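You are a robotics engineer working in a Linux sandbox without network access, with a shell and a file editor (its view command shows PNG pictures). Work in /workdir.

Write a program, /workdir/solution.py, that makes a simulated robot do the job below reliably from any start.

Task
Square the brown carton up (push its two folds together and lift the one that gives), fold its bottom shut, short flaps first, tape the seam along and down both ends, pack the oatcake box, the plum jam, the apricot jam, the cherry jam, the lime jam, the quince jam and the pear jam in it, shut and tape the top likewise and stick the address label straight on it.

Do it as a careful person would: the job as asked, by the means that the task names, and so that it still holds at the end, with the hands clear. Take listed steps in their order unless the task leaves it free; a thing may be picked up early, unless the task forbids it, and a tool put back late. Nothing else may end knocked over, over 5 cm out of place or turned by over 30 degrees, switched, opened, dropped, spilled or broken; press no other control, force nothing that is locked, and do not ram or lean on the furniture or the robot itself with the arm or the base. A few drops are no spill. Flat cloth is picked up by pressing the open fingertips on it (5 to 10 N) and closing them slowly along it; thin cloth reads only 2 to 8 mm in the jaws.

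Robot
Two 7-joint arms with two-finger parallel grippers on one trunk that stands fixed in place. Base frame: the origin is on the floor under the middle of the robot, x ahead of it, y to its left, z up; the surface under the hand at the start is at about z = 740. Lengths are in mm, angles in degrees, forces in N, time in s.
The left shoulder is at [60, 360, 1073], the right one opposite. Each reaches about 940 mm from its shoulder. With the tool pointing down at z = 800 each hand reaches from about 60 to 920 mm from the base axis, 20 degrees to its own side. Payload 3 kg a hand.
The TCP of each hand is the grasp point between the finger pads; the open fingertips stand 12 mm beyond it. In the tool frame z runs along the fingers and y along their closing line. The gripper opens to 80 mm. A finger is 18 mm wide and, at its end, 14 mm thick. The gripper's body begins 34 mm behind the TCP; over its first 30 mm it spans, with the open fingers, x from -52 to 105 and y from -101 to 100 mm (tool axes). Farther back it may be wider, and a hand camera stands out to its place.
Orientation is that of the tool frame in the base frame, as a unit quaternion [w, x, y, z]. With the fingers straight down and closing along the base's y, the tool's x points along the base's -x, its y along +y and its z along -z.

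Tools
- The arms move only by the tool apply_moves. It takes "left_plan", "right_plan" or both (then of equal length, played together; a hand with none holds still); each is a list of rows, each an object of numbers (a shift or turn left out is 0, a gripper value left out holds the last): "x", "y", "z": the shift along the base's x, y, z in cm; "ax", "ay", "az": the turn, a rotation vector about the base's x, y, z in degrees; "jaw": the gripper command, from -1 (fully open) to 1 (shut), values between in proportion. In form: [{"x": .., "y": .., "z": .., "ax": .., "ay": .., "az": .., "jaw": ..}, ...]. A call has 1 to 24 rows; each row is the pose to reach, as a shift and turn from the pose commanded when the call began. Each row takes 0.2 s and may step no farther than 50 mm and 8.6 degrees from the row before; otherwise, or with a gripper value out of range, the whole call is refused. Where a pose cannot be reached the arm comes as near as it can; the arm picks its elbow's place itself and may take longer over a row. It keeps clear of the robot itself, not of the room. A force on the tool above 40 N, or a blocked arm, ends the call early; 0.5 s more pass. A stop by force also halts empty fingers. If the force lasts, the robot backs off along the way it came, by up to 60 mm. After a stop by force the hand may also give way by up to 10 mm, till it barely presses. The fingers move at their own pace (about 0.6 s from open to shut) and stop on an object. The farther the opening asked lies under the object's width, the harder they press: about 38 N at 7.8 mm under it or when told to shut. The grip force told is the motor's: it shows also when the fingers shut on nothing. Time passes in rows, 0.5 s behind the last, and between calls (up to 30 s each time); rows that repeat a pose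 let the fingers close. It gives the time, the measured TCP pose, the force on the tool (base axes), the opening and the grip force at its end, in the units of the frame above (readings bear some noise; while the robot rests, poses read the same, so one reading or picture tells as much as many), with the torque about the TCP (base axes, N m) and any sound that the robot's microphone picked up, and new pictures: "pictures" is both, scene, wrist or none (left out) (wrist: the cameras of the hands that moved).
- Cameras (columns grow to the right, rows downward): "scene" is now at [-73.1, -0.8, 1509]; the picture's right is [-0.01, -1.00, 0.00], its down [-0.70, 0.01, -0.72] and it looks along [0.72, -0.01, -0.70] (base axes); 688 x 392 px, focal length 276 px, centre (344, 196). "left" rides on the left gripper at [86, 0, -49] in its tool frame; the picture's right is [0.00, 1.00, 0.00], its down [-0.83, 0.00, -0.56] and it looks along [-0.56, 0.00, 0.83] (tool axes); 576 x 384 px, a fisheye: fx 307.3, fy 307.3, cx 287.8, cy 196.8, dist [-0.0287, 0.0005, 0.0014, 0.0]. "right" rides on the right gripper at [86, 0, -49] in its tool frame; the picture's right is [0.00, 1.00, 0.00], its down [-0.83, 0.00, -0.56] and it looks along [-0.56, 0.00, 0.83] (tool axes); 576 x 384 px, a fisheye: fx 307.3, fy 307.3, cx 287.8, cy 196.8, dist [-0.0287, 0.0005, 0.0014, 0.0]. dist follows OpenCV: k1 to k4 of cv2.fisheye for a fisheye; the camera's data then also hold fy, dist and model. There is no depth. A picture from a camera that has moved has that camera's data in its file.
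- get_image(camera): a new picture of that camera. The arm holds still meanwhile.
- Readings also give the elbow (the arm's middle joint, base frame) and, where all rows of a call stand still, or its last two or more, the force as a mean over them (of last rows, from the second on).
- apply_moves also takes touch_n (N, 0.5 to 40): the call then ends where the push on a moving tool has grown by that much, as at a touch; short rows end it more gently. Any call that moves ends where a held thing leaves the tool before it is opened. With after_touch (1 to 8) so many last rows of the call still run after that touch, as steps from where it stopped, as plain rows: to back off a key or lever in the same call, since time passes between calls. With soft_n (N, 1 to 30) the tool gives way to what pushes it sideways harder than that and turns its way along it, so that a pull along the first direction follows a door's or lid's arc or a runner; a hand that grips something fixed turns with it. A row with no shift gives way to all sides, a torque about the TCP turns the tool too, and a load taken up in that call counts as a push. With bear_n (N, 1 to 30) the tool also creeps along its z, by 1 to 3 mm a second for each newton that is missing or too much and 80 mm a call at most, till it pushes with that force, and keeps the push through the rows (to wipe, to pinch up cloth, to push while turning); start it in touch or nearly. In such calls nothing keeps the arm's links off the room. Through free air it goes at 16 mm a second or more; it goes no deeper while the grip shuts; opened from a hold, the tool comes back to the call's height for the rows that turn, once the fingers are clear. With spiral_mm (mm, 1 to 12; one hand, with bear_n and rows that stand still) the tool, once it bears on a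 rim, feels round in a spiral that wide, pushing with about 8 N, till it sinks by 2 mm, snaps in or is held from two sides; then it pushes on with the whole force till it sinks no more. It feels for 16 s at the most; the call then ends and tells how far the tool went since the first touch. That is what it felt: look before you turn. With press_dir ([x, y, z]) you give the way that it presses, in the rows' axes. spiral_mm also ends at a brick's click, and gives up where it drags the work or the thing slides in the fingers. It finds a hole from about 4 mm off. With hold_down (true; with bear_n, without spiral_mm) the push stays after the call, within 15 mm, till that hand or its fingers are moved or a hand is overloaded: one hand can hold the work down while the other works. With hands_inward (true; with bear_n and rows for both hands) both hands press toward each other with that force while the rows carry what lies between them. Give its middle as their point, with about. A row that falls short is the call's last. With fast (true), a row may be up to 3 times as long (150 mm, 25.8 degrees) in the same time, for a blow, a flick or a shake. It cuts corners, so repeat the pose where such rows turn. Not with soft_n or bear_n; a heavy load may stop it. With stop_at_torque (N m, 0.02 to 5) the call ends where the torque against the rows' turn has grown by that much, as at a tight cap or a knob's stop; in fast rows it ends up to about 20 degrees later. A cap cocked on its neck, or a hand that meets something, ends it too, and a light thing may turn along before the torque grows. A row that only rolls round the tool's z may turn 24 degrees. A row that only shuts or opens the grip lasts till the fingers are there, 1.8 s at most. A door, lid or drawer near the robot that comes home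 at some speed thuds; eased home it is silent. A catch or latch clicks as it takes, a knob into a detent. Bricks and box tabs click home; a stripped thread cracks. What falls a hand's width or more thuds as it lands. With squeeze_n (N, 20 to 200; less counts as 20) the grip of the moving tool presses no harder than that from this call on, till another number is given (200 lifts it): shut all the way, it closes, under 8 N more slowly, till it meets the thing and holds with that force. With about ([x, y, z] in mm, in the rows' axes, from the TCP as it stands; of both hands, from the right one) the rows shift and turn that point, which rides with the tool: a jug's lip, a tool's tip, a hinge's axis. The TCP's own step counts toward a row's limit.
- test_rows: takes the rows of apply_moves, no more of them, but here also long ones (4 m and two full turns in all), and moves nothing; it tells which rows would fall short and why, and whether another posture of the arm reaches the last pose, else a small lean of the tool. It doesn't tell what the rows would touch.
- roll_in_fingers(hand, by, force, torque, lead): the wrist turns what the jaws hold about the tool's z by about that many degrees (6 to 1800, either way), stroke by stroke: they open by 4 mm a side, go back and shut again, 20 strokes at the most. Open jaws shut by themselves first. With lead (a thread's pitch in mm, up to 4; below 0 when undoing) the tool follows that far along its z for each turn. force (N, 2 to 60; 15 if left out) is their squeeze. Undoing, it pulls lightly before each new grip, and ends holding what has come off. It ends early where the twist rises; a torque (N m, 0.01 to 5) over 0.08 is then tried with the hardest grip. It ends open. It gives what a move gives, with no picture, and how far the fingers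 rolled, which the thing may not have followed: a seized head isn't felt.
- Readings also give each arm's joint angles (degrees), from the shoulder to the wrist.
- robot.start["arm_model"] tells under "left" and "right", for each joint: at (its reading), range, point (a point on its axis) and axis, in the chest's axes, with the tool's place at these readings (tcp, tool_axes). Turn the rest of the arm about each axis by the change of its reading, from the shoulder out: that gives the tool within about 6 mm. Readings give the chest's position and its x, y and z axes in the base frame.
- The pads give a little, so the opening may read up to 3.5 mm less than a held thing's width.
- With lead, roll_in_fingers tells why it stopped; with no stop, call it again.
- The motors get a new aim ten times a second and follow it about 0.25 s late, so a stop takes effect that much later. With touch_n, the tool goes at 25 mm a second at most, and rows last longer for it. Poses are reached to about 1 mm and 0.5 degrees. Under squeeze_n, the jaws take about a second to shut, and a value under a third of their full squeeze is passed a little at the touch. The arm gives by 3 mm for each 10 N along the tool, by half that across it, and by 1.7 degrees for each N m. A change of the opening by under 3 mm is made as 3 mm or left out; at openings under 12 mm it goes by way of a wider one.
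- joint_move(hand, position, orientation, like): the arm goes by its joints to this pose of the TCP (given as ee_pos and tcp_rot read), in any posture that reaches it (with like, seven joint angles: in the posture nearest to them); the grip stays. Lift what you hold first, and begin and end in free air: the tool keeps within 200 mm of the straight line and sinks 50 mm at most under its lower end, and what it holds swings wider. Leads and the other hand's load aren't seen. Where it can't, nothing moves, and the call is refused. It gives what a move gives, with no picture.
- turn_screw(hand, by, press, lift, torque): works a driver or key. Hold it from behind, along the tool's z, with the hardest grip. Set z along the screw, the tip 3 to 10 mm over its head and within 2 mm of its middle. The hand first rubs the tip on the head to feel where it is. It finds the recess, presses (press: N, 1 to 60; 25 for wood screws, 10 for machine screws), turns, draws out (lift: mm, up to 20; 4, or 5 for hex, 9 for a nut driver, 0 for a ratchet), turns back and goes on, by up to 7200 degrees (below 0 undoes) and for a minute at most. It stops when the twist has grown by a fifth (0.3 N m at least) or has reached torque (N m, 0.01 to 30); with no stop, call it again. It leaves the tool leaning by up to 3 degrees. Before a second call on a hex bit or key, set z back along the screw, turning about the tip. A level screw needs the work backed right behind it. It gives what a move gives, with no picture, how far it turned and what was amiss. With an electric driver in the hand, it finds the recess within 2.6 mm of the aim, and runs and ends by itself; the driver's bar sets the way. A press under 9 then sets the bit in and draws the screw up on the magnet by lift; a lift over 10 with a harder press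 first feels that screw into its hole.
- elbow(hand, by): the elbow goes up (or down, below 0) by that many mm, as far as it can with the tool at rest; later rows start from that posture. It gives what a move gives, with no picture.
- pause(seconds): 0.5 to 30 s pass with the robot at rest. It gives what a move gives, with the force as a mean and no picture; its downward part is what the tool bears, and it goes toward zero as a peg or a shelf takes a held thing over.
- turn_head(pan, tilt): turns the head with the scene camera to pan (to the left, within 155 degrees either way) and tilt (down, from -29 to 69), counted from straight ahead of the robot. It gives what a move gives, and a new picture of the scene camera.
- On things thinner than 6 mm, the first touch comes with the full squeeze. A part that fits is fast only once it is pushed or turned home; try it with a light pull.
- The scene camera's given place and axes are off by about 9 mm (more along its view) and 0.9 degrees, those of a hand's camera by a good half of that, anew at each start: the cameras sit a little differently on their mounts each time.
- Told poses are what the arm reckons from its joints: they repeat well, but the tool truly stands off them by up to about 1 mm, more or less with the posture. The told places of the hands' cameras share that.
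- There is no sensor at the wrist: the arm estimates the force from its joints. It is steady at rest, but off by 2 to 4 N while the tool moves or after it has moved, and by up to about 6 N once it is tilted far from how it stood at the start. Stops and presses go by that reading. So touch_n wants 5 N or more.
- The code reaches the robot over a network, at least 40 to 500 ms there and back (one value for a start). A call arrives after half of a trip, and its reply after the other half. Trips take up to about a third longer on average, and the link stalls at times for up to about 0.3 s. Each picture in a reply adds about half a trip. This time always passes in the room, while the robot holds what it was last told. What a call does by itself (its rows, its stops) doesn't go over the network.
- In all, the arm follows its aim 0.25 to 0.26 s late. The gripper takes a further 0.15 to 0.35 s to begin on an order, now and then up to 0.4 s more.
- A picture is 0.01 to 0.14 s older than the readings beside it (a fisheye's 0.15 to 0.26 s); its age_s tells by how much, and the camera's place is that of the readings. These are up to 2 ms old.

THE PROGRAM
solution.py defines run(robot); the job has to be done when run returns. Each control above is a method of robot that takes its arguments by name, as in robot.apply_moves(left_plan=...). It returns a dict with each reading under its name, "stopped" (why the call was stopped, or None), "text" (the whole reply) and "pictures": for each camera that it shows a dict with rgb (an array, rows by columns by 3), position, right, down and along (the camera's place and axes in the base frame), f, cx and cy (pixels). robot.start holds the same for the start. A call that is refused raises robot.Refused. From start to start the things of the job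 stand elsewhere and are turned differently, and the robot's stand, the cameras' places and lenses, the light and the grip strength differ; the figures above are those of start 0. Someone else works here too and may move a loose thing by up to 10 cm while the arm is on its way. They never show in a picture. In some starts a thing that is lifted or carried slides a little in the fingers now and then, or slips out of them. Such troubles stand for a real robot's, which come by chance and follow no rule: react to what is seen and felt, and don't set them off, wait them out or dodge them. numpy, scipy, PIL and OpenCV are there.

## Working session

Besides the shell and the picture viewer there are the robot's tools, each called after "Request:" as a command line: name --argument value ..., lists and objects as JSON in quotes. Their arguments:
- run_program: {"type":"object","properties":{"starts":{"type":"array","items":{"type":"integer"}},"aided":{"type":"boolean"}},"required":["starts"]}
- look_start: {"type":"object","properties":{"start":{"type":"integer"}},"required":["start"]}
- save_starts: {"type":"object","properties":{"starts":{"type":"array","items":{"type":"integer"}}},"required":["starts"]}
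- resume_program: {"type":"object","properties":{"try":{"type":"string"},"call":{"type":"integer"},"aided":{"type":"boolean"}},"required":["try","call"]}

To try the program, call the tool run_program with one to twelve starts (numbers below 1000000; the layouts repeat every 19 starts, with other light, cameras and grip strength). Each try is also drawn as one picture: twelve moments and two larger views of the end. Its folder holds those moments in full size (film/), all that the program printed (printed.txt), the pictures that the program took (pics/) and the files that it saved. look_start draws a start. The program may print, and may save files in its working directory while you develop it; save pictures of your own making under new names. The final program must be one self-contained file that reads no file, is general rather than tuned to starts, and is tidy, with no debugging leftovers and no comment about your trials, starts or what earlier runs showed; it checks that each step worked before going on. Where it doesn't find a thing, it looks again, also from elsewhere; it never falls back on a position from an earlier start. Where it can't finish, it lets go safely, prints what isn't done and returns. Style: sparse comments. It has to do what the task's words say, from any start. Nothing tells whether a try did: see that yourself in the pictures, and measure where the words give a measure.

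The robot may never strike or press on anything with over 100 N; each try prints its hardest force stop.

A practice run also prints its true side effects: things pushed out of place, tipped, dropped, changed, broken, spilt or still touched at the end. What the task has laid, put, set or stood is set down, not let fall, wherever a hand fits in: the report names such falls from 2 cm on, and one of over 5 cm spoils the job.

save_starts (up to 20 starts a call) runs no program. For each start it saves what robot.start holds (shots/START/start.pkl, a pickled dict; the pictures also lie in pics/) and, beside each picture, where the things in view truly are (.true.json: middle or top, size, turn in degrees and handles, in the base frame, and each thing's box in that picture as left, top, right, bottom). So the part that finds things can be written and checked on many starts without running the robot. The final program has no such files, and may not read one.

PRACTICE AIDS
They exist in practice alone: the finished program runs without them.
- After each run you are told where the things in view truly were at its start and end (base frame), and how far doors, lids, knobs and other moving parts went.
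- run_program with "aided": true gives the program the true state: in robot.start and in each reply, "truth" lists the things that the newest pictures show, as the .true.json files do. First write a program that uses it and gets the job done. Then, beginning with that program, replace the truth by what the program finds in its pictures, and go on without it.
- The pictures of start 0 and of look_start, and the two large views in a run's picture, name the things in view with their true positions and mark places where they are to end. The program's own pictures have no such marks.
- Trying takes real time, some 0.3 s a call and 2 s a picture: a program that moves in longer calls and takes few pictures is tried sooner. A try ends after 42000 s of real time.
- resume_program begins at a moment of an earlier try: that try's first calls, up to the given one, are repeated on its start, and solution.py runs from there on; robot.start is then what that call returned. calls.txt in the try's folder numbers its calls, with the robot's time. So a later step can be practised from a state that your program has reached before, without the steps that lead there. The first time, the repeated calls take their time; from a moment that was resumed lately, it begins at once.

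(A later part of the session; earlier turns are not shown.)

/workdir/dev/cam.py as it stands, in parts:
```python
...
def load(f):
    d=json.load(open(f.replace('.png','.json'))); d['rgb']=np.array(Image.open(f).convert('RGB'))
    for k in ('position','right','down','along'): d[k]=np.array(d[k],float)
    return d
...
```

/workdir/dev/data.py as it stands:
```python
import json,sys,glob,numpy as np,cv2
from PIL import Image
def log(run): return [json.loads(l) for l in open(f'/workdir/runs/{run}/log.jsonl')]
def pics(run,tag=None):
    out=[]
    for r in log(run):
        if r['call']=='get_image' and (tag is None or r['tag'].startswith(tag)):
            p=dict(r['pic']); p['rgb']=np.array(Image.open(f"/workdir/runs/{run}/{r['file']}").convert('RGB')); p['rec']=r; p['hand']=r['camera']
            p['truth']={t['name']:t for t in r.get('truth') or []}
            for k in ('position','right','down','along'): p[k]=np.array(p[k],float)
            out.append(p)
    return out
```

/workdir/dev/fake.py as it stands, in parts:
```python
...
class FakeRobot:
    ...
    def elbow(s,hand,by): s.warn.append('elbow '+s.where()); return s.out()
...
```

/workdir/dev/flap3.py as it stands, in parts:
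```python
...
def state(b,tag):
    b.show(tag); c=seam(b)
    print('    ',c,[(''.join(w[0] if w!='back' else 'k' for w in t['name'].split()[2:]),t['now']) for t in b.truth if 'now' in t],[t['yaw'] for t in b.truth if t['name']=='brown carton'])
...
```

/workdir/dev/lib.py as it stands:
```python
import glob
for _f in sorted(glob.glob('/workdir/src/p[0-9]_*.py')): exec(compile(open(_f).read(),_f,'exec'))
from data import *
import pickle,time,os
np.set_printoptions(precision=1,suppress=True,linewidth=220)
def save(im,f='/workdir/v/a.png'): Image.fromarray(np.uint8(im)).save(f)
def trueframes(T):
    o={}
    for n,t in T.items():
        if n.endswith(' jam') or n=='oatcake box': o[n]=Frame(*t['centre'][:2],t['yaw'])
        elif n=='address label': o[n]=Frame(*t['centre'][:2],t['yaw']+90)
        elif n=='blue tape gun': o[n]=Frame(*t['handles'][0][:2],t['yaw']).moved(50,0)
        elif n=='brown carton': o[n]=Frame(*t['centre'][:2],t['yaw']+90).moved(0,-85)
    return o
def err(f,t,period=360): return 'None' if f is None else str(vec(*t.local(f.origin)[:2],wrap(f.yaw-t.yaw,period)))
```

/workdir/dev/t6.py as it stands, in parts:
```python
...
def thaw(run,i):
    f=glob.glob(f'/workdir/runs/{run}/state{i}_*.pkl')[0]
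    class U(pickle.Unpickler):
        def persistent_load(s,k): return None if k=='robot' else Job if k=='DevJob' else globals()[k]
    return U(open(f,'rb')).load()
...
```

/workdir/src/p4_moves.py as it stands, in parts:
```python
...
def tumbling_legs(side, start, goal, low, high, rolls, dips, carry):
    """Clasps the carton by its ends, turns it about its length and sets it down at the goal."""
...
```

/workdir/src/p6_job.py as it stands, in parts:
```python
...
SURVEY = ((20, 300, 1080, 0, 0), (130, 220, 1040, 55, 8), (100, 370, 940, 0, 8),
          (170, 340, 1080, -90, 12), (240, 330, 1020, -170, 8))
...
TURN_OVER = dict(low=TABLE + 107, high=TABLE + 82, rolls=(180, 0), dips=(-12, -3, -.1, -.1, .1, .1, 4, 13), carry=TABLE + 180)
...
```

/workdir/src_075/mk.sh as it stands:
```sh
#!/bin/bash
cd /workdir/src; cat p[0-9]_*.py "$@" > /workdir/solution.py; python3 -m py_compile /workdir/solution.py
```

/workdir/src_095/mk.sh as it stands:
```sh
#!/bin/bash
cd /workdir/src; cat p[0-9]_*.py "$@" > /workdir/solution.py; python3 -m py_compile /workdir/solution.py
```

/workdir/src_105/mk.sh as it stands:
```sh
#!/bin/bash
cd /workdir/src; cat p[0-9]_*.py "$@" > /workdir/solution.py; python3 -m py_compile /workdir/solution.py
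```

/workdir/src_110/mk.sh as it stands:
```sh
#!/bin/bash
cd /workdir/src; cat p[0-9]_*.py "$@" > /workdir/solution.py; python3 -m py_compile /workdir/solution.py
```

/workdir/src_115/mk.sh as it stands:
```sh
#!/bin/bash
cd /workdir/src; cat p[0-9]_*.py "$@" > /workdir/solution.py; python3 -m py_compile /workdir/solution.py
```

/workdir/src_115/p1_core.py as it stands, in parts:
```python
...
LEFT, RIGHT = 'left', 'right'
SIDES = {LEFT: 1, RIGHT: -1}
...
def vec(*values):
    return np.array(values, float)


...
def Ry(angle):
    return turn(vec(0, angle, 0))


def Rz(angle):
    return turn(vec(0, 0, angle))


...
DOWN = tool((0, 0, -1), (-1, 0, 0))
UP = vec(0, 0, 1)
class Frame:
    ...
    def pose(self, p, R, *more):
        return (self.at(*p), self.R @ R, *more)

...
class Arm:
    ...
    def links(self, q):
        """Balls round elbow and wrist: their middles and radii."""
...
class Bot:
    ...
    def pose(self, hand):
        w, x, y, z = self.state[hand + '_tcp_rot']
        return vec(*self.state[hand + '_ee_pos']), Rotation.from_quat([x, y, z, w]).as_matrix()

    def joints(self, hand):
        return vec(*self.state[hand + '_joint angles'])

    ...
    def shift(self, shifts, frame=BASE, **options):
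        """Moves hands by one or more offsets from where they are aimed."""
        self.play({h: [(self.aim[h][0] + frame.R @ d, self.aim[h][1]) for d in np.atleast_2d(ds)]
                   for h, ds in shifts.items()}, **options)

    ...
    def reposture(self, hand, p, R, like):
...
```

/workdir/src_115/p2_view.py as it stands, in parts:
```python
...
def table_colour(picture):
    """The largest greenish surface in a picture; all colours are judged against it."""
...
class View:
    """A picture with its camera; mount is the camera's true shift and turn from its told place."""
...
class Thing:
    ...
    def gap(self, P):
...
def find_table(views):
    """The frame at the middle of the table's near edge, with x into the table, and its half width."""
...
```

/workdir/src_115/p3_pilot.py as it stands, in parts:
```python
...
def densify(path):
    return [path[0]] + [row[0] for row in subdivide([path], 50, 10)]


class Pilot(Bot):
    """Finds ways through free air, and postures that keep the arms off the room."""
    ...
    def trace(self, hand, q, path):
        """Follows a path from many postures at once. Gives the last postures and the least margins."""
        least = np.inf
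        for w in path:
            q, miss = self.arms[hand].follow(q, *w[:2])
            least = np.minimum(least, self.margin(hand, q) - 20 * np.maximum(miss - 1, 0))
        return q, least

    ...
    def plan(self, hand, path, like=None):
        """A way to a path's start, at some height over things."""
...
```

```bash
cd /workdir/dev; python3 lg.py 116_start127 0 10 | cut -c1-300; python3 lg.py 116_start114 195 212 | cut -c1-260; python3 lg.py 116_start122 222 238 | cut -c1-300;  python3 lg.py 116_start122 THINGS
```

```text
0 STEP 0 looking round wall 0
1 apply draw_back:807>travel:785>play:239 l[560 300 1080]F[-2 2 -1]w80 r[407 -52 1053]F[1 0 1]w80 
1 FAIL survey:1274>travel:783>set_out:798>require:31 Trouble('no safe way for the arm')
2 get_i   
3 get_i   
195 apply tape:1760>run_tape:1804>play:239 l[659 383 1229]F[0 1 1]w80 r[658 154 1111]F[0 2 4]w22 heard: rip, rip
196 apply tape:1760>run_tape:1804>play:239 l[659 383 1229]F[0 0 1]w80 r[675 237 1043]F[1 4 -1]w22 
197 apply tape:1760>run_tape:1805>play:239 l[592 -61 1117]F[0 1 1]w80 r[675 238 1043]F[-1 4 1]w22 
198 apply tape:1760>run_tape:1806>play:239 l[607 -80 961]F[0 1 1]w80 r[675 238 1043]F[0 4 0]w22 
199 apply tape:1760>run_tape:1807>play:239 l[609 -79 941]F[1 2 8]w80 r[675 238 1043]F[0 2 0]w22 
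200 apply tape:1760>run_tape:1808>play:239 l[607 -82 941]F[0 -3 8]w80 r[677 253 1015]F[3 11 -3]w22 heard: rip
201 apply tape:1760>run_tape:1809>play:239 l[607 -82 941]F[0 -4 7]w80 r[677 251 976]F[3 11 -3]w22 heard: rip
202 apply tape:1760>run_tape:1810>play:239 l[607 -81 942]F[-1 -1 8]w80 r[676 242 1023]F[2 3 -4]w22 
203 apply tape:1760>run_tape:1811>play:239 l[594 24 1219]F[0 0 0]w80 r[677 242 1022]F[2 4 -5]w22 
204 elbow tape:1760>run_tape:1812>mind_elbow:836 l[594 24 1219]F[0 0 0]w80 r[677 243 1022]F[0 3 -4]w22 left hand out of reach, approached as far as the arm can: row 1
205 apply tape:1760>run_tape:1813>play:239 l[666 413 1250]F[0 0 1]w80 r[677 242 1023]F[1 4 -5]w22 
206 apply run_tape:1814>handle:1489>play:239 l[666 412 1249]F[1 1 0]w80 r[595 -144 1233]F[1 3 -4]w22 heard: snap
207 apply put:1428>travel:785>play:239 l[666 412 1249]F[1 1 -1]w80 r[702 -278 1054]F[0 2 -5]w22 
208 apply put:1428>travel:785>play:239 l[666 412 1249]F[0 1 0]w80 r[793 -394 857]F[-1 0 -5]w22 
209 apply put:1431>feel:279>play:239 l[666 412 1249]F[0 1 0]w80 r[794 -394 788]F[0 0 -4]w22 row 16 (right hand): changed by as much as was asked
210 apply put_on_table:1454>put:1433>play:239 l[666 412 1249]F[0 1 0]w80 r[794 -395 858]F[0 -1 -4]w22 
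210 FAIL <lambda>:1925>tape:1760>run_tape:1815>return_gun:1621>handle:1489>errand:1619>put_on_table:1459 Trouble('no place for the tape gun')
211 get_i   
212 get_i   
222 get_i tape:1761>inspect:1354>look:1262  
222 CARTON bottom 2 guess (617.0, -26.2, -10.0) [90, 90, 90, 90] got (615.8, -26.4, -10.3) [103, 70, 90, 90] 0.75 true (617.0, -27.0, -9.9) [90, 90, 90, 90] [89.9]
222 STEP 6 turning it over wall 544
223 apply set_out:794>change_posture:819>play:239 l[660 220 1037]F[-1 -1 -1]w80 r[585 -192 1000]F[0 -1 -1]w80 
224 apply set_out:794>change_posture:823>play:239 l[660 220 1037]F[0 -1 0]w80 r[586 -193 1080]F[0 -1 -1]w72 
225 joint set_out:794>change_posture:827>reposture:297 l[660 220 1037]F[0 -1 0]w80 r[586 -192 1079]F[0 0 -1]w72 
226 apply begin:1652>travel:785>play:239 l[646 140 1000]F[-1 1 0]w72 r[586 -192 1000]F[1 -1 0]w72 
227 apply set_out:794>change_posture:819>play:239 l[646 140 1000]F[-1 2 1]w72 r[586 -192 1040]F[-1 -1 -2]w72 
228 apply set_out:794>change_posture:823>play:239 l[646 140 1000]F[-1 2 2]w72 r[586 -192 1100]F[1 -2 0]w72 
229 joint set_out:794>change_posture:827>reposture:297 l[646 140 1000]F[-2 2 2]w72 r[586 -192 1100]F[1 -1 0]w72 
230 apply begin:1652>travel:785>play:239 l[646 140 1000]F[-1 1 2]w72 r[586 -192 999]F[2 -1 -1]w72 
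231 apply tumble:1713>play:239 l[645 136 930]F[-2 0 1]w72 r[586 -190 930]F[1 0 1]w72 
232 apply tumble:1714>play:239 l[644 125 850]F[0 1 1]w72 r[588 -177 850]F[2 0 0]w72 
233 apply tumble:1715>play:239 l[642 108 850]F[1 11 2]w72 r[592 -161 850]F[-3 -9 0]w72 
234 apply tumble:1716>play:239 l[642 109 850]F[1 15 2]w72 r[593 -161 850]F[-3 -14 0]w72 
235 apply tumble:1726>play:239 l[643 109 919]F[-2 4 0]w72 r[593 -158 920]F[-1 -2 -1]w72 the right forearm leant on something, up to 45 N / hardest press of base, trunk or arm so far: 44 N / row 17 (right hand): the arm was blocked (forearm on something outside)
235 FAIL <lambda>:1926>tumble:1726>play:239>send:253>check_stop:265 Stopped('stopped in row 17 (right hand): the arm was blocked (forearm on something outside)')
236 get_i   
237 get_i   
20 THINGS [('oatca', 715, 451, -6), ('label', 844, 396, 0), ('tape ', 794, -294, 10), ('flat ', 722, 85, 1), ('lime ', 597, -365, 0), ('quinc', 587, -276, 0), ('plum ', 703, 516, 0), ('apric', 585, 452, 0), ('cherr', 720, 358, 0), ('pear ', 689, -186, 0)] table 525 90 -0.5 600.6831843224242
```

```bash
cd /workdir/dev; cat t88.py; cat t86.py; cat t41.py; cat t6.py; python3 t86.py 116_start122 222 236 right
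```

```text
from t6 import *
import fake
run='110_start75'
job=thaw(run,2); bot=job.bot
rs={r['n']:r for r in log(run) if 'right_ee_pos' in r}
bot.state=rs[max(n for n in rs if n<=74)]; bot.aim={h:bot.pose(h) for h in SIDES}
slide=job.best_slide(0); print(slide)
h=RIGHT
path=[job.carton.frame.pose(*w) for w in sum(opening_legs(-1,0,slide),[])]
way=bot.plan(h,path); print(way.margin,way.plain,len(way.arc),way.postures)
fl=bot.flight(h,bot.aim[h],path[0],18)
q=bot.joints(h)[None]
for w in densify([bot.aim[h],fl[0]])+fl+densify([fl[-1]]+path):
    q,m=bot.trace(h,q,[w]); print(w[0].round(),q[0].round(),m.round())
import json,sys,re,numpy as np
np.set_printoptions(precision=0,suppress=True,linewidth=220)
run,a,b=sys.argv[1],int(sys.argv[2]),int(sys.argv[3]); h=sys.argv[4] if len(sys.argv)>4 else 'right'
last=None
for r in map(json.loads,open(f'/workdir/runs/{run}/log.jsonl')):
    if a<=r['n']<=b:
        if r['call']=='say': print(r['n'],r['text'][:150])
        elif h+'_ee_pos' in r:
            q=np.array(r[h+'_joint angles'])
            if last is None or abs(q-last).max()>4: print(r['n'],r['call'][:6],re.sub(r':\d+','',r['where'])[-52:],np.array(r[h+'_ee_pos']),q,r['note'][:60])
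            last=q
# dry run from a real run's survey: t41.py RUN last [name x y]...
from fake import *
import t6
def revive(run,i=1):
    n=int(run.split('start')[1])%19; old=t6.thaw(run,i); r=FakeRobot(n); job=FakeJob(r); r.job=job; job.n=n
    for k,v in old.__dict__.items():
        if k not in('robot','bot'): setattr(job,k,v)
    for k in 'table','half_width','things': setattr(job.bot,k,getattr(old.bot,k))
    return job
if __name__=='__main__':
    job=revive(sys.argv[1]); a=sys.argv[3:]
    for name,x,y in zip(a[::3],a[1::3],a[2::3]):
        t=next(t for t in job.bot.things if t.name.startswith(name)); t.frame=Frame(float(x),float(y),t.frame.yaw)
    op=job.put_on_table; ims=[plot(job,job.squaring_zone())]; print(job.slide,job.work.__dict__)
    def put(hand,*frames):
        t=job.held[hand][0]; a=t.frame
        try: return op(hand,*frames)
        finally: print(t.name,round(a.x),round(a.y),'->',round(t.frame.x),round(t.frame.y))
    job.put_on_table=put
    try:
        for i,(name,step) in enumerate(job.steps()):
            if i: step()
            if i==int(sys.argv[2]): break
    except Trouble as e: print(name,e)
    print(job.robot.warn[:6])
    ims.append(plot(job,np.r_[job.gun_zone(),job.tumbling_zone(job.work,TURN_OVER)])); save(np.hstack(ims))
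from lib import *
import io
def thaw(run,i):
    f=glob.glob(f'/workdir/runs/{run}/state{i}_*.pkl')[0]
    class U(pickle.Unpickler):
        def persistent_load(s,k): return None if k=='robot' else Job if k=='DevJob' else globals()[k]
    return U(open(f,'rb')).load()
def view_of(job,p): return View(p,job.green[p['hand']],job.mounts[p['hand']])
def draw(v,P,col=(255,0,0),im=None):
    im=v.rgb.copy()*1.6 if im is None else im
    for u in v.project(P): cv2.circle(im,tuple(np.int32(u*16)),12,col,-1,shift=4)
    return np.clip(im,0,255)
if __name__=='__main__':
  ims=[]
  for run,ns in (('068_start0',(129,)),('068_start3',(140,147))):
    job=thaw(run,1)
    TT={}
    for p in pics(run):
        TT.update(p['truth'])
        if p['rec']['n'] in ns:
            v=view_of(job,p); T=trueframes(TT); g=T['blue tape gun']; ims.append(draw(v,g.points(GUN.P)))
  save(np.hstack(ims))
222 CARTON bottom 2 guess (617.0, -26.2, -10.0) [90, 90, 90, 90] got (615.8, -26.4, -10.3) [103, 70, 90, 90] 0.75 true (617.0, -27.0, -9.9) [90, 90, 90, 9
222 STEP 6 turning it over wall 544
223 apply_ tumble>begin>travel>set_out>change_posture>play [ 585. -192. 1000.] [ -23.   12.   23.  132.   88.   71. -142.] 
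224 apply_ tumble>begin>travel>set_out>change_posture>play [ 586. -193. 1080.] [ -23.    2.   22.  132.   87.   74. -132.] 
226 apply_ tumble>begin>travel>play [ 586. -192. 1000.] [ -22.   12.   22.  132.   88.   71. -142.] 
227 apply_ tumble>begin>travel>set_out>change_posture>play [ 586. -192. 1040.] [ -22.    7.   22.  132.   88.   73. -137.] 
228 apply_ tumble>begin>travel>set_out>change_posture>play [ 586. -192. 1100.] [ -22.   -0.   21.  131.   87.   75. -130.] 
230 apply_ tumble>begin>travel>play [ 586. -192.  999.] [ -21.   12.   21.  132.   88.   71. -142.] 
231 apply_ tumble>play [ 586. -190.  930.] [ -20.   22.   20.  130.   88.   69. -150.] 
232 apply_ tumble>play [ 588. -177.  850.] [ -18.   34.   19.  125.   89.   66. -158.] 
235 apply_ tumble>play [ 593. -158.  920.] [ -19.   30.   20.  126.   94.   77. -101.] the right forearm leant on something, up to 45 N / hardest p
235 FAIL <lambda>:1926>tumble:1726>play:239>send:253>check_stop:265 Stopped('stopped in row 17 (right hand): the arm was blocked (forearm on something out
```

Request:
save_starts --starts '[127]'

```text
shots/127: start.pkl, pics/000_scene.true.json, pics/000_right.true.json, pics/000_left.true.json
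```

```bash
cd /workdir/dev; cat lib.py | head -40; cat > t97.py <<'E'
from t6 import *
run='116_start122'
job=thaw(run,6); bot=job.bot
rs={r['n']:r for r in log(run) if 'right_ee_pos' in r}
print(bot.table.__dict__['y'],bot.half_width,job.work.x,job.work.y,job.work.yaw)
for n in 221,226,230:
    bot.state=rs[max(k for k in rs if k<=n)]; bot.aim={h:bot.pose(h) for h in SIDES}
    h=RIGHT
    path=sum(tumbling_legs(-1,job.carton.frame,job.work,**TURN_OVER),[])
    way=bot.plan(h,path); print(n,bot.joints(h),way.margin,way.plain,len(way.arc),way.postures)
q=bot.joints(h)[None]
for w in densify([bot.aim[h]]+path):
    q,m=bot.trace(h,q,[w]); P,r=bot.arms[h].links(q); g=(bot.gap(P)-r)[0]; print(w[0].round(),q[0].round(),m.round(),g.round())
for n in 225,229: print(rs[n])
E
python3 t97.py
```

```text
import glob
for _f in sorted(glob.glob('/workdir/src/p[0-9]_*.py')): exec(compile(open(_f).read(),_f,'exec'))
from data import *
import pickle,time,os
np.set_printoptions(precision=1,suppress=True,linewidth=220)
def save(im,f='/workdir/v/a.png'): Image.fromarray(np.uint8(im)).save(f)
def trueframes(T):
    o={}
    for n,t in T.items():
        if n.endswith(' jam') or n=='oatcake box': o[n]=Frame(*t['centre'][:2],t['yaw'])
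        elif n=='address label': o[n]=Frame(*t['centre'][:2],t['yaw']+90)
        elif n=='blue tape gun': o[n]=Frame(*t['handles'][0][:2],t['yaw']).moved(50,0)
        elif n=='brown carton': o[n]=Frame(*t['centre'][:2],t['yaw']+90).moved(0,-85)
    return o
def err(f,t,period=360): return 'None' if f is None else str(vec(*t.local(f.origin)[:2],wrap(f.yaw-t.yaw,period)))
89.50855616030073 600.6831843224242 616.9957996502218 -26.19747979013307 -10.166666666666668
221 [-19.4  -4.4  25.  129.8  20.5  52.1 -86.7] 16.9183356673783 -28.65765748520107 15 [[  -1.2   11.     0.2  132.    90.1   74.8 -142. ]
 [   0.1   11.    -1.1  132.    90.2   75.  -142. ]
 [   0.5   11.    -1.5  132.    90.2   75.1 -142. ]
 [   6.    11.1   -7.2  132.    90.8   76.  -142. ]
 [  11.4   11.3  -12.8  132.    91.4   77.  -142. ]]
226 [ -22.    11.8   21.8  132.    88.    71.2 -142.1] 16.099059183506082 -25.667713137302258 15 [[   0.6    6.2   -1.7  132.2   88.9   75.  -137.2]
 [   0.7    6.2   -1.7  132.2   88.9   75.1 -137.2]
 [   8.4    6.3   -9.6  132.2   89.4   75.8 -137.2]
 [  10.8    6.3  -12.1  132.2   89.5   76.  -137.3]
 [  12.6    6.4  -13.9  132.2   89.7   76.2 -137.3]]
230 [ -21.1   12.    20.8  131.8   87.8   71.4 -142. ] 16.545838410647242 -23.720642906056014 15 [[   0.6    6.2   -1.7  132.2   88.9   75.  -137.2]
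 [   0.7    6.2   -1.7  132.2   88.9   75.1 -137.2]
 [   8.4    6.3   -9.6  132.2   89.4   75.8 -137.2]
 [  10.8    6.3  -12.1  132.2   89.5   76.  -137.3]
 [  12.6    6.4  -13.9  132.2   89.7   76.2 -137.3]]
[ 586. -192.  999.] [ -21.   12.   21.  132.   88.   71. -142.] [9.] [ 64.  62. 128.   9.  98.  99.  45.]
[ 586. -192. 1000.] [ -21.   12.   21.  132.   88.   71. -142.] [9.] [ 65.  62. 128.   9.  98.  99.  45.]
[ 586. -191.  965.] [ -21.   17.   21.  131.   88.   70. -146.] [1.] [ 56.  53. 121.   1.  98. 101.  47.]
[ 586. -189.  930.] [ -20.   22.   20.  130.   88.   69. -150.] [-6.] [ 48.  45. 113.  -6.  98. 104.  48.]
[ 586. -188.  900.] [ -20.   26.   20.  129.   88.   68. -153.] [-11.] [ 41.  38. 108. -11.  98. 106.  49.]
[ 587. -187.  870.] [ -19.   31.   19.  127.   89.   67. -156.] [-16.] [ 35.  32. 102. -16.  98. 107.  50.]
[ 588. -178.  850.] [ -18.   34.   20.  125.   89.   66. -158.] [-15.] [ 33.  33. 102. -15. 107. 104.  38.]
[ 590. -166.  850.] [ -17.   35.   20.  125.   90.   65. -158.] [-11.] [ 36.  39. 106. -11. 119. 106.  38.]
[ 592. -156.  850.] [ -16.   35.   21.  124.   91.   64. -158.] [-8.] [ 37.  43. 110.  -8. 129. 108.  38.]
[ 593. -154.  886.] [ -17.   29.   22.  126.   92.   64. -154.] [-3.] [ 43.  50. 115.  -3. 131. 136.  74.]
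[ 593. -153.  923.] [ -18.   24.   23.  128.   92.   65. -150.] [3.] [ 49.  58. 121.   3. 134. 141.  85.]
[ 593. -153.  922.] [ -18.   26.   23.  127.   91.   68. -144.] [-2.] [ 45.  51. 116.  -2. 127. 135.  82.]
[ 593. -152.  921.] [ -19.   27.   23.  126.   91.   71. -137.] [-7.] [ 41.  44. 111.  -7. 121. 130.  80.]
[ 593. -152.  921.] [ -20.   29.   23.  126.   91.   72. -131.] [-10.] [ 37.  40. 108. -10. 116. 128.  77.]
[ 594. -152.  920.] [ -20.   30.   23.  126.   92.   74. -125.] [-14.] [ 34.  36. 104. -14. 111. 127.  68.]
[ 594. -152.  920.] [ -21.   30.   23.  126.   93.   75. -118.] [-15.] [ 33.  34. 103. -15. 110. 127.  64.]
[ 594. -151.  920.] [ -21.   30.   23.  126.   93.   75. -111.] [-16.] [ 31.  32. 101. -16. 108. 127.  61.]
[ 594. -151.  920.] [ -21.   31.   24.  126.   94.   75. -103.] [-17.] [ 31.  32. 101. -17. 108. 127.  59.]
[ 594. -151.  920.] [-21.  31.  24. 126.  94.  75. -96.] [-17.] [ 30.  31. 100. -17. 107. 127.  58.]
[ 594. -151.  920.] [-21.  31.  24. 126.  94.  75. -89.] [-18.] [ 30.  31. 100. -18. 107. 127.  58.]
[ 594. -151.  920.] [-21.  31.  24. 126.  94.  75. -81.] [-18.] [ 30.  31. 100. -18. 107. 127.  58.]
[ 594. -151.  920.] [-21.  31.  24. 126.  94.  75. -74.] [-18.] [ 29.  30.  99. -18. 107. 127.  58.]
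[ 594. -151.  920.] [-21.  31.  24. 126.  94.  75. -66.] [-18.] [ 29.  30.  99. -18. 107. 128.  58.]
[ 594. -151.  920.] [-22.  31.  24. 126.  94.  75. -59.] [-18.] [ 29.  30.  99. -18. 107. 128.  58.]
[ 594. -151.  920.] [-22.  31.  24. 126.  94.  75. -51.] [-19.] [ 29.  30.  99. -19. 107. 128.  58.]
[ 594. -151.  920.] [-22.  31.  24. 126.  94.  75. -44.] [-19.] [ 29.  29.  99. -19. 107. 128.  58.]
[ 594. -151.  920.] [-22.  31.  24. 126.  94.  75. -36.] [-19.] [ 28.  29.  98. -19. 107. 128.  58.]
[ 594. -151.  920.] [-22.  31.  25. 126.  94.  74. -29.] [-19.] [ 29.  30.  99. -19. 108. 129.  60.]
[ 594. -151.  920.] [-22.  30.  25. 127.  94.  74. -21.] [-18.] [ 29.  31.  99. -18. 109. 130.  61.]
[ 594. -152.  920.] [-22.  29.  25. 127.  95.  73. -14.] [-16.] [ 31.  33. 101. -16. 111. 132.  66.]
[ 594. -152.  921.] [-22.  29.  25. 128.  95.  72.  -6.] [-14.] [ 32.  35. 103. -14. 113. 134.  71.]
[ 594. -152.  921.] [-21.  27.  25. 128.  95.  69.   3.] [-11.] [ 36.  40. 107. -11. 118. 137.  81.]
[ 594. -152.  922.] [-21.  26.  25. 128.  95.  67.  11.] [-7.] [ 39.  45. 111.  -7. 123. 140.  84.]
[ 594. -153.  922.] [-20.  25.  25. 128.  93.  65.  21.] [-3.] [ 43.  50. 115.  -3. 130. 141.  84.]
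[ 594. -153.  923.] [-19.  24.  25. 128.  91.  63.  30.] [0.] [ 46.  54. 118.   0. 137. 141.  85.]
[ 594. -153.  878.] [-18.  31.  24. 126.  90.  62.  26.] [-7.] [ 37.  45. 111.  -7. 135. 132.  70.]
[ 594. -153.  833.] [-18.  38.  23. 123.  90.  61.  22.] [-12.] [ 30.  37. 104. -12. 123.  97.  25.]
[ 594. -153.  825.] [-17.  39.  22. 122.  90.  61.  21.] [-13.] [ 29.  36. 103. -13. 115.  91.  17.]
[ 591. -170.  825.] [-19.  38.  21. 123.  89.  63.  21.] [-19.] [ 26.  28.  97. -19. 112.  87.  17.]
[ 588. -187.  845.] [-20.  35.  21. 125.  87.  64.  23.] [-23.] [ 26.  23.  94. -23. 100. 101.  37.]
[ 588. -190.  888.] [-21.  28.  22. 128.  87.  66.  27.] [-17.] [ 34.  31. 101. -17.  99. 105.  48.]
[ 587. -193.  932.] [-22.  21.  23. 130.  87.  67.  31.] [-9.] [ 44.  40. 109.  -9.  98. 101.  46.]
[ 587. -195.  975.] [-23.  15.  23. 131.  87.  69.  36.] [-0.] [ 55.  51. 119.  -0.  97.  97.  43.]
{'stopped': None, 'time_s': 562.5, 'left_ee_pos': [660.4, 219.6, 1037.1], 'left_tcp_rot': [0.077, 0.763, 0.635, -0.093], 'left_contact_force': [0.0, -0.6, -0.3], 'left_wrist_torque': [0.09, 0.08, 0.0], 'left_gripper_width': 79.5, 'left_finger_force': 0.0, 'left_joint angles': [-26.7, 17.2, 39.8, 106.5, 3.4, 59.9, -90.4], 'left_elbow': [221.0, 382.1, 1356.0], 'right_ee_pos': [585.5, -192.4, 1079.4], 'right_tcp_rot': [0.483, -0.498, 0.598, 0.402], 'right_contact_force': [-0.4, -0.5, -0.8], 'right_wrist_torque': [0.21, 0.5, 0.19], 'right_gripper_width': 71.8, 'right_finger_force': 0.1, 'right_joint angles': [-23.0, 1.9, 22.3, 131.9, 87.1, 74.1, -132.3], 'right_elbow': [152.0, -364.9, 1386.0], 'chest position': [0.2, -0.1, 1073.1], 'chest axes': [[1.0, 0.0, 0.0], [0.0, 1.0, 0.0], [0.0, 0.0, 1.0]], 'head pan, tilt': [2.0, 42.5], 'n': 225, 'call': 'joint_move', 'tag': 'turning it over', 'where':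 'tumble:1711>begin:1652>travel:783>set_out:794>change_posture:827>reposture:297', 'note': ''}
{'stopped': None, 'time_s': 573.2, 'left_ee_pos': [646.3, 140.2, 1000.2], 'left_tcp_rot': [0.404, 0.597, 0.497, -0.482], 'left_contact_force': [-1.5, 2.4, 1.8], 'left_wrist_torque': [0.28, 0.32, 0.18], 'left_gripper_width': 71.5, 'left_finger_force': 0.2, 'left_joint angles': [-42.9, 43.0, 54.8, 107.4, 49.7, 64.8, -124.9], 'left_elbow': [289.0, 480.9, 1271.9], 'right_ee_pos': [585.6, -191.8, 1100.2], 'right_tcp_rot': [0.485, -0.497, 0.596, 0.403], 'right_contact_force': [0.8, -0.8, 0.1], 'right_wrist_torque': [0.02, 0.36, 0.56], 'right_gripper_width': 71.8, 'right_finger_force': 0.0, 'right_joint angles': [-22.3, -0.1, 21.3, 131.4, 87.2, 75.2, -130.0], 'right_elbow': [142.0, -360.9, 1389.0], 'chest position': [0.2, -0.1, 1073.1], 'chest axes': [[1.0, 0.0, 0.0], [0.0, 1.0, 0.0], [0.0, 0.0, 1.0]], 'head pan, tilt': [2.0, 42.5], 'n': 229, 'call': 'joint_move', 'tag': 'turning it over', 'where': 'tumble:1711>begin:1652>travel:783>set_out:794>change_posture:827>reposture:297', 'note': ''}
```

```bash
cd /workdir/src; grep -n "elbow" -A6 ../dev/fake.py | head -40; cat > /tmp/x.py <<'E'
def run(robot):
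    np.set_printoptions(precision=0,suppress=True,linewidth=200)
    bot=Pilot(robot); h=RIGHT
    R=Rotation.from_quat([-.498,.598,.402,.483]).as_matrix()
    def jm(z,like,dx=0):
        try: bot.reposture(h,vec(586+dx,-192,z),R,like)
        except Exception as e: print('ERR',e)
        print('jm',z,dx,like,'->',bot.joints(h),bot.state['time_s'],bot.state['right_elbow'])
    def el(by):
        bot.state=robot.elbow(hand=h,by=by); print('elbow',by,bot.joints(h),bot.state['time_s'],bot.state['right_elbow'])
    A=[-22,12,22,132,88,71,-142]; B=[0,11,0,132,90,75,-142]; C=[25,12,-26,132,92,79,-142]
    jm(1000,A); jm(1000,B); jm(1000,C); jm(1000,A); el(80); el(80)
    jm(1000,A); jm(1080,A); jm(1080,B); jm(1080,C); jm(1040,B); jm(1040,A); jm(1000,C,20); jm(1000,B); jm(1080,A); jm(1000,B)
    jm(1000,A); bot.shift({h:-60*UP}); print(bot.joints(h)); el(80); el(-10); el(-10); el(80)
E
./mk.sh /tmp/x.py
```

```text
42:    def elbow(s,hand,by): s.warn.append('elbow '+s.where()); return s.out()
43-    def pause(s,seconds): s.t+=seconds; return s.out()
44-    target=None
45-def layout(n):
46-    T={}
47-    for f in glob.glob(f'/workdir/shots/{n}/pics/*.true.json'):
48-        for t in json.load(open(f))['things']: T[t['name']]=t
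```

Request:
run_program --starts '[0]' --aided true

```text
start 0: the program ran to its end; ended at 34 s after 22 calls; force stops 0; side effects: none; picture: runs/118_start0/film.png
truly, at the start (base frame, mm): oatcake box middle [719.0, 250.0, 770.0], turned 57.0 degrees; brown carton inside top [675.0, 70.0, 828.0], turned -90.0 degrees; plum jam middle [765.0, 368.0, 772.0], turned 77.0 degrees; apricot jam middle [563.0, 234.0, 772.0], turned 22.0 degrees; cherry jam middle [625.0, 432.0, 772.0], turned -41.0 degrees; lime jam middle [599.0, -341.0, 772.0], turned 100.0 degrees; quince jam middle [593.0, -466.0, 772.0], turned -20.0 degrees; pear jam middle [690.0, -287.0, 772.0], turned -75.0 degrees; address label middle [845.0, 295.0, 815.0], turned -90.0 degrees; brown carton back bottom flap middle [626.0, -100.0, 752.0], turned to 0.0 degrees (shut 90.0, open 0.0); brown carton back wall middle [720.0, -100.0, 752.0], turned to 178.0 degrees (shut 90.0, open 0.0); brown carton back top flap middle [814.0, -100.0, 752.0], turned to 0.0 degrees (shut 90.0, open 0.0); blue tape gun middle [834.0, -371.0, 769.0], turned 10.0 degrees; brown carton left bottom flap middle [630.0, 105.0, 749.0], turned to 0.0 degrees (shut 90.0, open 0.0); brown carton left wall middle [720.0, 105.0, 749.0], turned to 2.0 degrees (shut 90.0, open 0.0); brown carton front bottom flap middle [626.0, 70.0, 742.0], turned to 0.0 degrees (shut 90.0, open 0.0)
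truly, at the end (base frame, mm): oatcake box middle [719.0, 250.0, 770.0], turned 57.0 degrees; brown carton inside top [675.0, 70.0, 828.0], turned -90.0 degrees; plum jam middle [765.0, 368.0, 772.0], turned 77.0 degrees; apricot jam middle [563.0, 234.0, 772.0], turned 22.0 degrees; cherry jam middle [625.0, 432.0, 772.0], turned -41.0 degrees; lime jam middle [599.0, -341.0, 772.0], turned 100.0 degrees; quince jam middle [593.0, -466.0, 772.0], turned -20.0 degrees; pear jam middle [690.0, -287.0, 772.0], turned -75.0 degrees; address label middle [845.0, 295.0, 815.0], turned -90.0 degrees; brown carton back bottom flap middle [626.0, -100.0, 752.0], turned to 0.0 degrees (shut 90.0, open 0.0); brown carton back wall middle [720.0, -100.0, 752.0], turned to 178.0 degrees (shut 90.0, open 0.0); brown carton back top flap middle [814.0, -100.0, 752.0], turned to 0.0 degrees (shut 90.0, open 0.0); brown carton front bottom flap middle [626.0, 70.0, 742.0], turned to 0.0 degrees (shut 90.0, open 0.0); brown carton left bottom flap middle [630.0, 105.0, 749.0], turned to 0.0 degrees (shut 90.0, open 0.0); blue tape gun middle [834.0, -371.0, 769.0], turned 10.0 degrees; brown carton left wall middle [720.0, 105.0, 749.0], turned to 2.0 degrees (shut 90.0, open 0.0)
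truly, parts that move: brown carton back bottom flap turns from 90 (shut) to 0 (open) degrees: 0 at the start, 0 to 0 on the way, 0 at the end; brown carton back wall turns from 90 (shut) to 0 (open) degrees: 178 at the start, 178 to 178 on the way, 178 at the end; brown carton back top flap turns from 90 (shut) to 0 (open) degrees: 0 at the start, 0 to 0 on the way, 0 at the end; brown carton left bottom flap turns from 90 (shut) to 0 (open) degrees: 0 at the start, 0 to 0 on the way, 0 at the end; brown carton left wall turns from 90 (shut) to 0 (open) degrees: 2 at the start, 2 to 2 on the way, 2 at the end; brown carton front bottom flap turns from 90 (shut) to 0 (open) degrees: 0 at the start, 0 to 0 on the way, 0 at the end
jm 1000 0 [-22, 12, 22, 132, 88, 71, -142] -> [ -21.   12.   20.  132.   88.   71. -142.] 4.4 [201.1, -382.1, 1367.1]
jm 1000 0 [0, 11, 0, 132, 90, 75, -142] -> [  -1.   11.    0.  132.   90.   75. -142.] 5.9 [200.9, -361.9, 1367.0]
jm 1000 0 [25, 12, -26, 132, 92, 79, -142] -> [  23.   12.  -25.  132.   93.   79. -142.] 7.5 [201.0, -338.1, 1366.1]
jm 1000 0 [-22, 12, 22, 132, 88, 71, -142] -> [ -21.   12.   21.  132.   88.   71. -142.] 9.6 [201.0, -382.9, 1367.0]
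elbow 80 [ -21.   12.   20.  132.   88.   71. -142.] 10.6 [201.1, -381.9, 1367.0]
elbow 80 [ -21.   12.   20.  132.   88.   71. -142.] 11.6 [201.1, -381.9, 1367.0]
jm 1000 0 [-22, 12, 22, 132, 88, 71, -142] -> [ -21.   12.   20.  132.   88.   71. -142.] 12.4 [201.1, -381.9, 1367.0]
jm 1080 0 [-22, 12, 22, 132, 88, 71, -142] -> [ -21.    2.   20.  132.   87.   74. -132.] 13.6 [150.9, -363.9, 1387.1]
jm 1080 0 [0, 11, 0, 132, 90, 75, -142] -> [ -21.    2.   20.  132.   87.   74. -132.] 15.1 [152.1, -364.9, 1385.8]
jm 1080 0 [25, 12, -26, 132, 92, 79, -142] -> [   6.    2.   -7.  132.   88.   75. -132.] 17.2 [152.0, -360.1, 1386.1]
jm 1040 0 [0, 11, 0, 132, 90, 75, -142] -> [  -4.    6.    3.  132.   89.   74. -137.] 18.4 [175.0, -362.9, 1379.2]
jm 1040 0 [-22, 12, 22, 132, 88, 71, -142] -> [ -21.    6.   21.  132.   88.   73. -137.] 19.8 [176.0, -373.1, 1377.9]
jm 1000 20 [25, 12, -26, 132, 92, 79, -142] -> [  22.   15.  -24.  128.   93.   80. -140.] 21.9 [214.9, -334.0, 1359.0]
jm 1000 0 [0, 11, 0, 132, 90, 75, -142] -> [  -0.   11.   -1.  132.   90.   75. -142.] 23.5 [200.9, -362.0, 1367.8]
jm 1080 0 [-22, 12, 22, 132, 88, 71, -142] -> [  -0.    2.   -1.  132.   88.   75. -132.] 24.7 [152.1, -361.1, 1386.0]
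jm 1000 0 [0, 11, 0, 132, 90, 75, -142] -> [  -0.   11.   -0.  132.   91.   75. -142.] 25.8 [200.9, -362.0, 1368.1]
jm 1000 0 [-22, 12, 22, 132, 88, 71, -142] -> [ -19.   12.   19.  132.   88.   71. -142.] 27.3 [200.2, -380.9, 1366.9]
[ -19.   20.   18.  130.   89.   70. -149.]
elbow 80 [ -19.   20.   18.  130.   89.   70. -148.] 29.3 [239.9, -393.0, 1344.0]
elbow -10 [ -37.   23.   38.  131.   84.   63. -148.] 30.7 [239.0, -431.1, 1336.9]
elbow -10 [ -46.   27.   48.  131.   81.   58. -148.] 31.9 [238.2, -457.0, 1329.1]
elbow 80 [ -18.   20.   17.  130.   89.   70. -148.] 33.5 [240.1, -391.0, 1343.9]
```

```bash
cd /workdir/dev; cat > t98.py <<'E'
from lib import *
import sys
class R: 
    Refused=Exception
for n in sys.argv[1:]:
    r=R(); r.start=pickle.load(open(f'/workdir/shots/{n}/start.pkl','rb'))
    bot=Pilot(r)
    t,hw=find_table([View(p,table_colour(p),np.zeros(6)) for p in r.start['pictures'].values()]); bot.table,bot.half_width=t,hw
    print(n,t.x,t.y,t.yaw,hw,[(bot.pose(h)[0],bot.joints(h)) for h in SIDES])
    for h,s in SIDES.items():
        x,y,z,yaw,pitch=SURVEY[0]
        w=bot.plan(h,[t.pose(vec(x,s*y,z),Rz(s*yaw)@Ry(pitch)@DOWN,80)]); print(h,w.margin,w.entry[0])
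    save(np.hstack([cv2.resize(np.asarray(p['rgb']),(576,384)) for p in r.start['pictures'].values()]))
E
python3 t98.py 13 127
```

```text
13 490.0 75.0 0.0 590.0 [(array([ 476. ,  311.3, 1083.5]), array([  3. , -23. ,   3.5, 140.8,   1.4,  62.2,   5.4])), (array([ 635.9,  -36. , 1050.5]), array([24.7, 20.8,  5.5, 93.5, -2.1, 65.8, 30.7]))]
left 99.71838444386793 [ 510.  375. 1080.]
right 41.96397104942457 [ 510. -225. 1080.]
127 -124.99999999999996 -2.5000000000000058 2.6645352591003757e-15 1297.5 [(array([ 467.5,  284.9, 1026. ]), array([  4.3, -19.9,   5.9, 146.8,   2.6,  53.2,   8.5])), (array([ 406.9,  -52.4, 1053.2]), array([ 35.8, -13.2,   5.6, 136. ,   1.5,  57.1,  40.4]))]
left -83.35090870713255 [-105.   297.5 1080. ]
right -5.112826730894402 [-105.  -302.5 1080. ]
```

View /workdir/v/a.png

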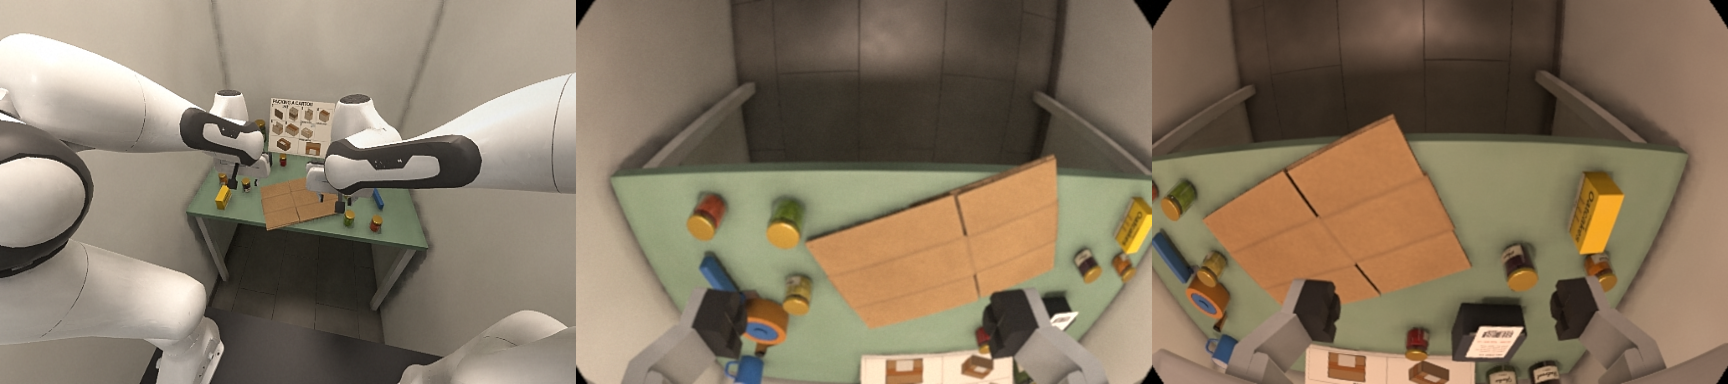

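Request:
save_starts --starts '[200,201,202,203,204,205,206,207,208,209,210,211,212,213,214,215,216,217,218,219]'

```text
shots/200: start.pkl, pics/000_scene.true.json, pics/000_right.true.json, pics/000_left.true.json
shots/201: start.pkl, pics/000_scene.true.json, pics/000_right.true.json, pics/000_left.true.json
shots/202: start.pkl, pics/000_scene.true.json, pics/000_right.true.json, pics/000_left.true.json
shots/203: start.pkl, pics/000_scene.true.json, pics/000_right.true.json, pics/000_left.true.json
shots/204: start.pkl, pics/000_scene.true.json, pics/000_right.true.json, pics/000_left.true.json
shots/205: start.pkl, pics/000_scene.true.json, pics/000_right.true.json, pics/000_left.true.json
shots/206: start.pkl, pics/000_scene.true.json, pics/000_right.true.json, pics/000_left.true.json
shots/207: start.pkl, pics/000_scene.true.json, pics/000_right.true.json, pics/000_left.true.json
shots/208: start.pkl, pics/000_scene.true.json, pics/000_right.true.json, pics/000_left.true.json
shots/209: start.pkl, pics/000_scene.true.json, pics/000_right.true.json, pics/000_left.true.json
shots/210: start.pkl, pics/000_scene.true.json, pics/000_right.true.json, pics/000_left.true.json
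shots/211: start.pkl, pics/000_scene.true.json, pics/000_right.true.json, pics/000_left.true.json
shots/212: start.pkl, pics/000_scene.true.json, pics/000_right.true.json, pics/000_left.true.json
shots/213: start.pkl, pics/000_scene.true.json, pics/000_right.true.json, pics/000_left.true.json
shots/214: start.pkl, pics/000_scene.true.json, pics/000_right.true.json, pics/000_left.true.json
shots/215: start.pkl, pics/000_scene.true.json, pics/000_right.true.json, pics/000_left.true.json
shots/216: start.pkl, pics/000_scene.true.json, pics/000_right.true.json, pics/000_left.true.json
shots/217: start.pkl, pics/000_scene.true.json, pics/000_right.true.json, pics/000_left.true.json
shots/218: start.pkl, pics/000_scene.true.json, pics/000_right.true.json, pics/000_left.true.json
shots/219: start.pkl, pics/000_scene.true.json, pics/000_right.true.json, pics/000_left.true.json
```

Request:
save_starts --starts '[220,221,222,223,224,225,226,227,228,229,230,231,232,233,234,235,236,237,238,239]'

```text
shots/220: start.pkl, pics/000_scene.true.json, pics/000_right.true.json, pics/000_left.true.json
shots/221: start.pkl, pics/000_scene.true.json, pics/000_right.true.json, pics/000_left.true.json
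shots/222: start.pkl, pics/000_scene.true.json, pics/000_right.true.json, pics/000_left.true.json
shots/223: start.pkl, pics/000_scene.true.json, pics/000_right.true.json, pics/000_left.true.json
shots/224: start.pkl, pics/000_scene.true.json, pics/000_right.true.json, pics/000_left.true.json
shots/225: start.pkl, pics/000_scene.true.json, pics/000_right.true.json, pics/000_left.true.json
shots/226: start.pkl, pics/000_scene.true.json, pics/000_right.true.json, pics/000_left.true.json
shots/227: start.pkl, pics/000_scene.true.json, pics/000_right.true.json, pics/000_left.true.json
shots/228: start.pkl, pics/000_scene.true.json, pics/000_right.true.json, pics/000_left.true.json
shots/229: start.pkl, pics/000_scene.true.json, pics/000_right.true.json, pics/000_left.true.json
shots/230: start.pkl, pics/000_scene.true.json, pics/000_right.true.json, pics/000_left.true.json
shots/231: start.pkl, pics/000_scene.true.json, pics/000_right.true.json, pics/000_left.true.json
shots/232: start.pkl, pics/000_scene.true.json, pics/000_right.true.json, pics/000_left.true.json
shots/233: start.pkl, pics/000_scene.true.json, pics/000_right.true.json, pics/000_left.true.json
shots/234: start.pkl, pics/000_scene.true.json, pics/000_right.true.json, pics/000_left.true.json
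shots/235: start.pkl, pics/000_scene.true.json, pics/000_right.true.json, pics/000_left.true.json
shots/236: start.pkl, pics/000_scene.true.json, pics/000_right.true.json, pics/000_left.true.json
shots/237: start.pkl, pics/000_scene.true.json, pics/000_right.true.json, pics/000_left.true.json
shots/238: start.pkl, pics/000_scene.true.json, pics/000_right.true.json, pics/000_left.true.json
shots/239: start.pkl, pics/000_scene.true.json, pics/000_right.true.json, pics/000_left.true.json
```

Request:
save_starts --starts '[240,241,242,243,244,245,246,247,248,249,250,251,252,253,254,255,256,257,258,259]'

```text
shots/240: start.pkl, pics/000_scene.true.json, pics/000_right.true.json, pics/000_left.true.json
shots/241: start.pkl, pics/000_scene.true.json, pics/000_right.true.json, pics/000_left.true.json
shots/242: start.pkl, pics/000_scene.true.json, pics/000_right.true.json, pics/000_left.true.json
shots/243: start.pkl, pics/000_scene.true.json, pics/000_right.true.json, pics/000_left.true.json
shots/244: start.pkl, pics/000_scene.true.json, pics/000_right.true.json, pics/000_left.true.json
shots/245: start.pkl, pics/000_scene.true.json, pics/000_right.true.json, pics/000_left.true.json
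shots/246: start.pkl, pics/000_scene.true.json, pics/000_right.true.json, pics/000_left.true.json
shots/247: start.pkl, pics/000_scene.true.json, pics/000_right.true.json, pics/000_left.true.json
shots/248: start.pkl, pics/000_scene.true.json, pics/000_right.true.json, pics/000_left.true.json
shots/249: start.pkl, pics/000_scene.true.json, pics/000_right.true.json, pics/000_left.true.json
shots/250: start.pkl, pics/000_scene.true.json, pics/000_right.true.json, pics/000_left.true.json
shots/251: start.pkl, pics/000_scene.true.json, pics/000_right.true.json, pics/000_left.true.json
shots/252: start.pkl, pics/000_scene.true.json, pics/000_right.true.json, pics/000_left.true.json
shots/253: start.pkl, pics/000_scene.true.json, pics/000_right.true.json, pics/000_left.true.json
shots/254: start.pkl, pics/000_scene.true.json, pics/000_right.true.json, pics/000_left.true.json
shots/255: start.pkl, pics/000_scene.true.json, pics/000_right.true.json, pics/000_left.true.json
shots/256: start.pkl, pics/000_scene.true.json, pics/000_right.true.json, pics/000_left.true.json
shots/257: start.pkl, pics/000_scene.true.json, pics/000_right.true.json, pics/000_left.true.json
shots/258: start.pkl, pics/000_scene.true.json, pics/000_right.true.json, pics/000_left.true.json
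shots/259: start.pkl, pics/000_scene.true.json, pics/000_right.true.json, pics/000_left.true.json
```

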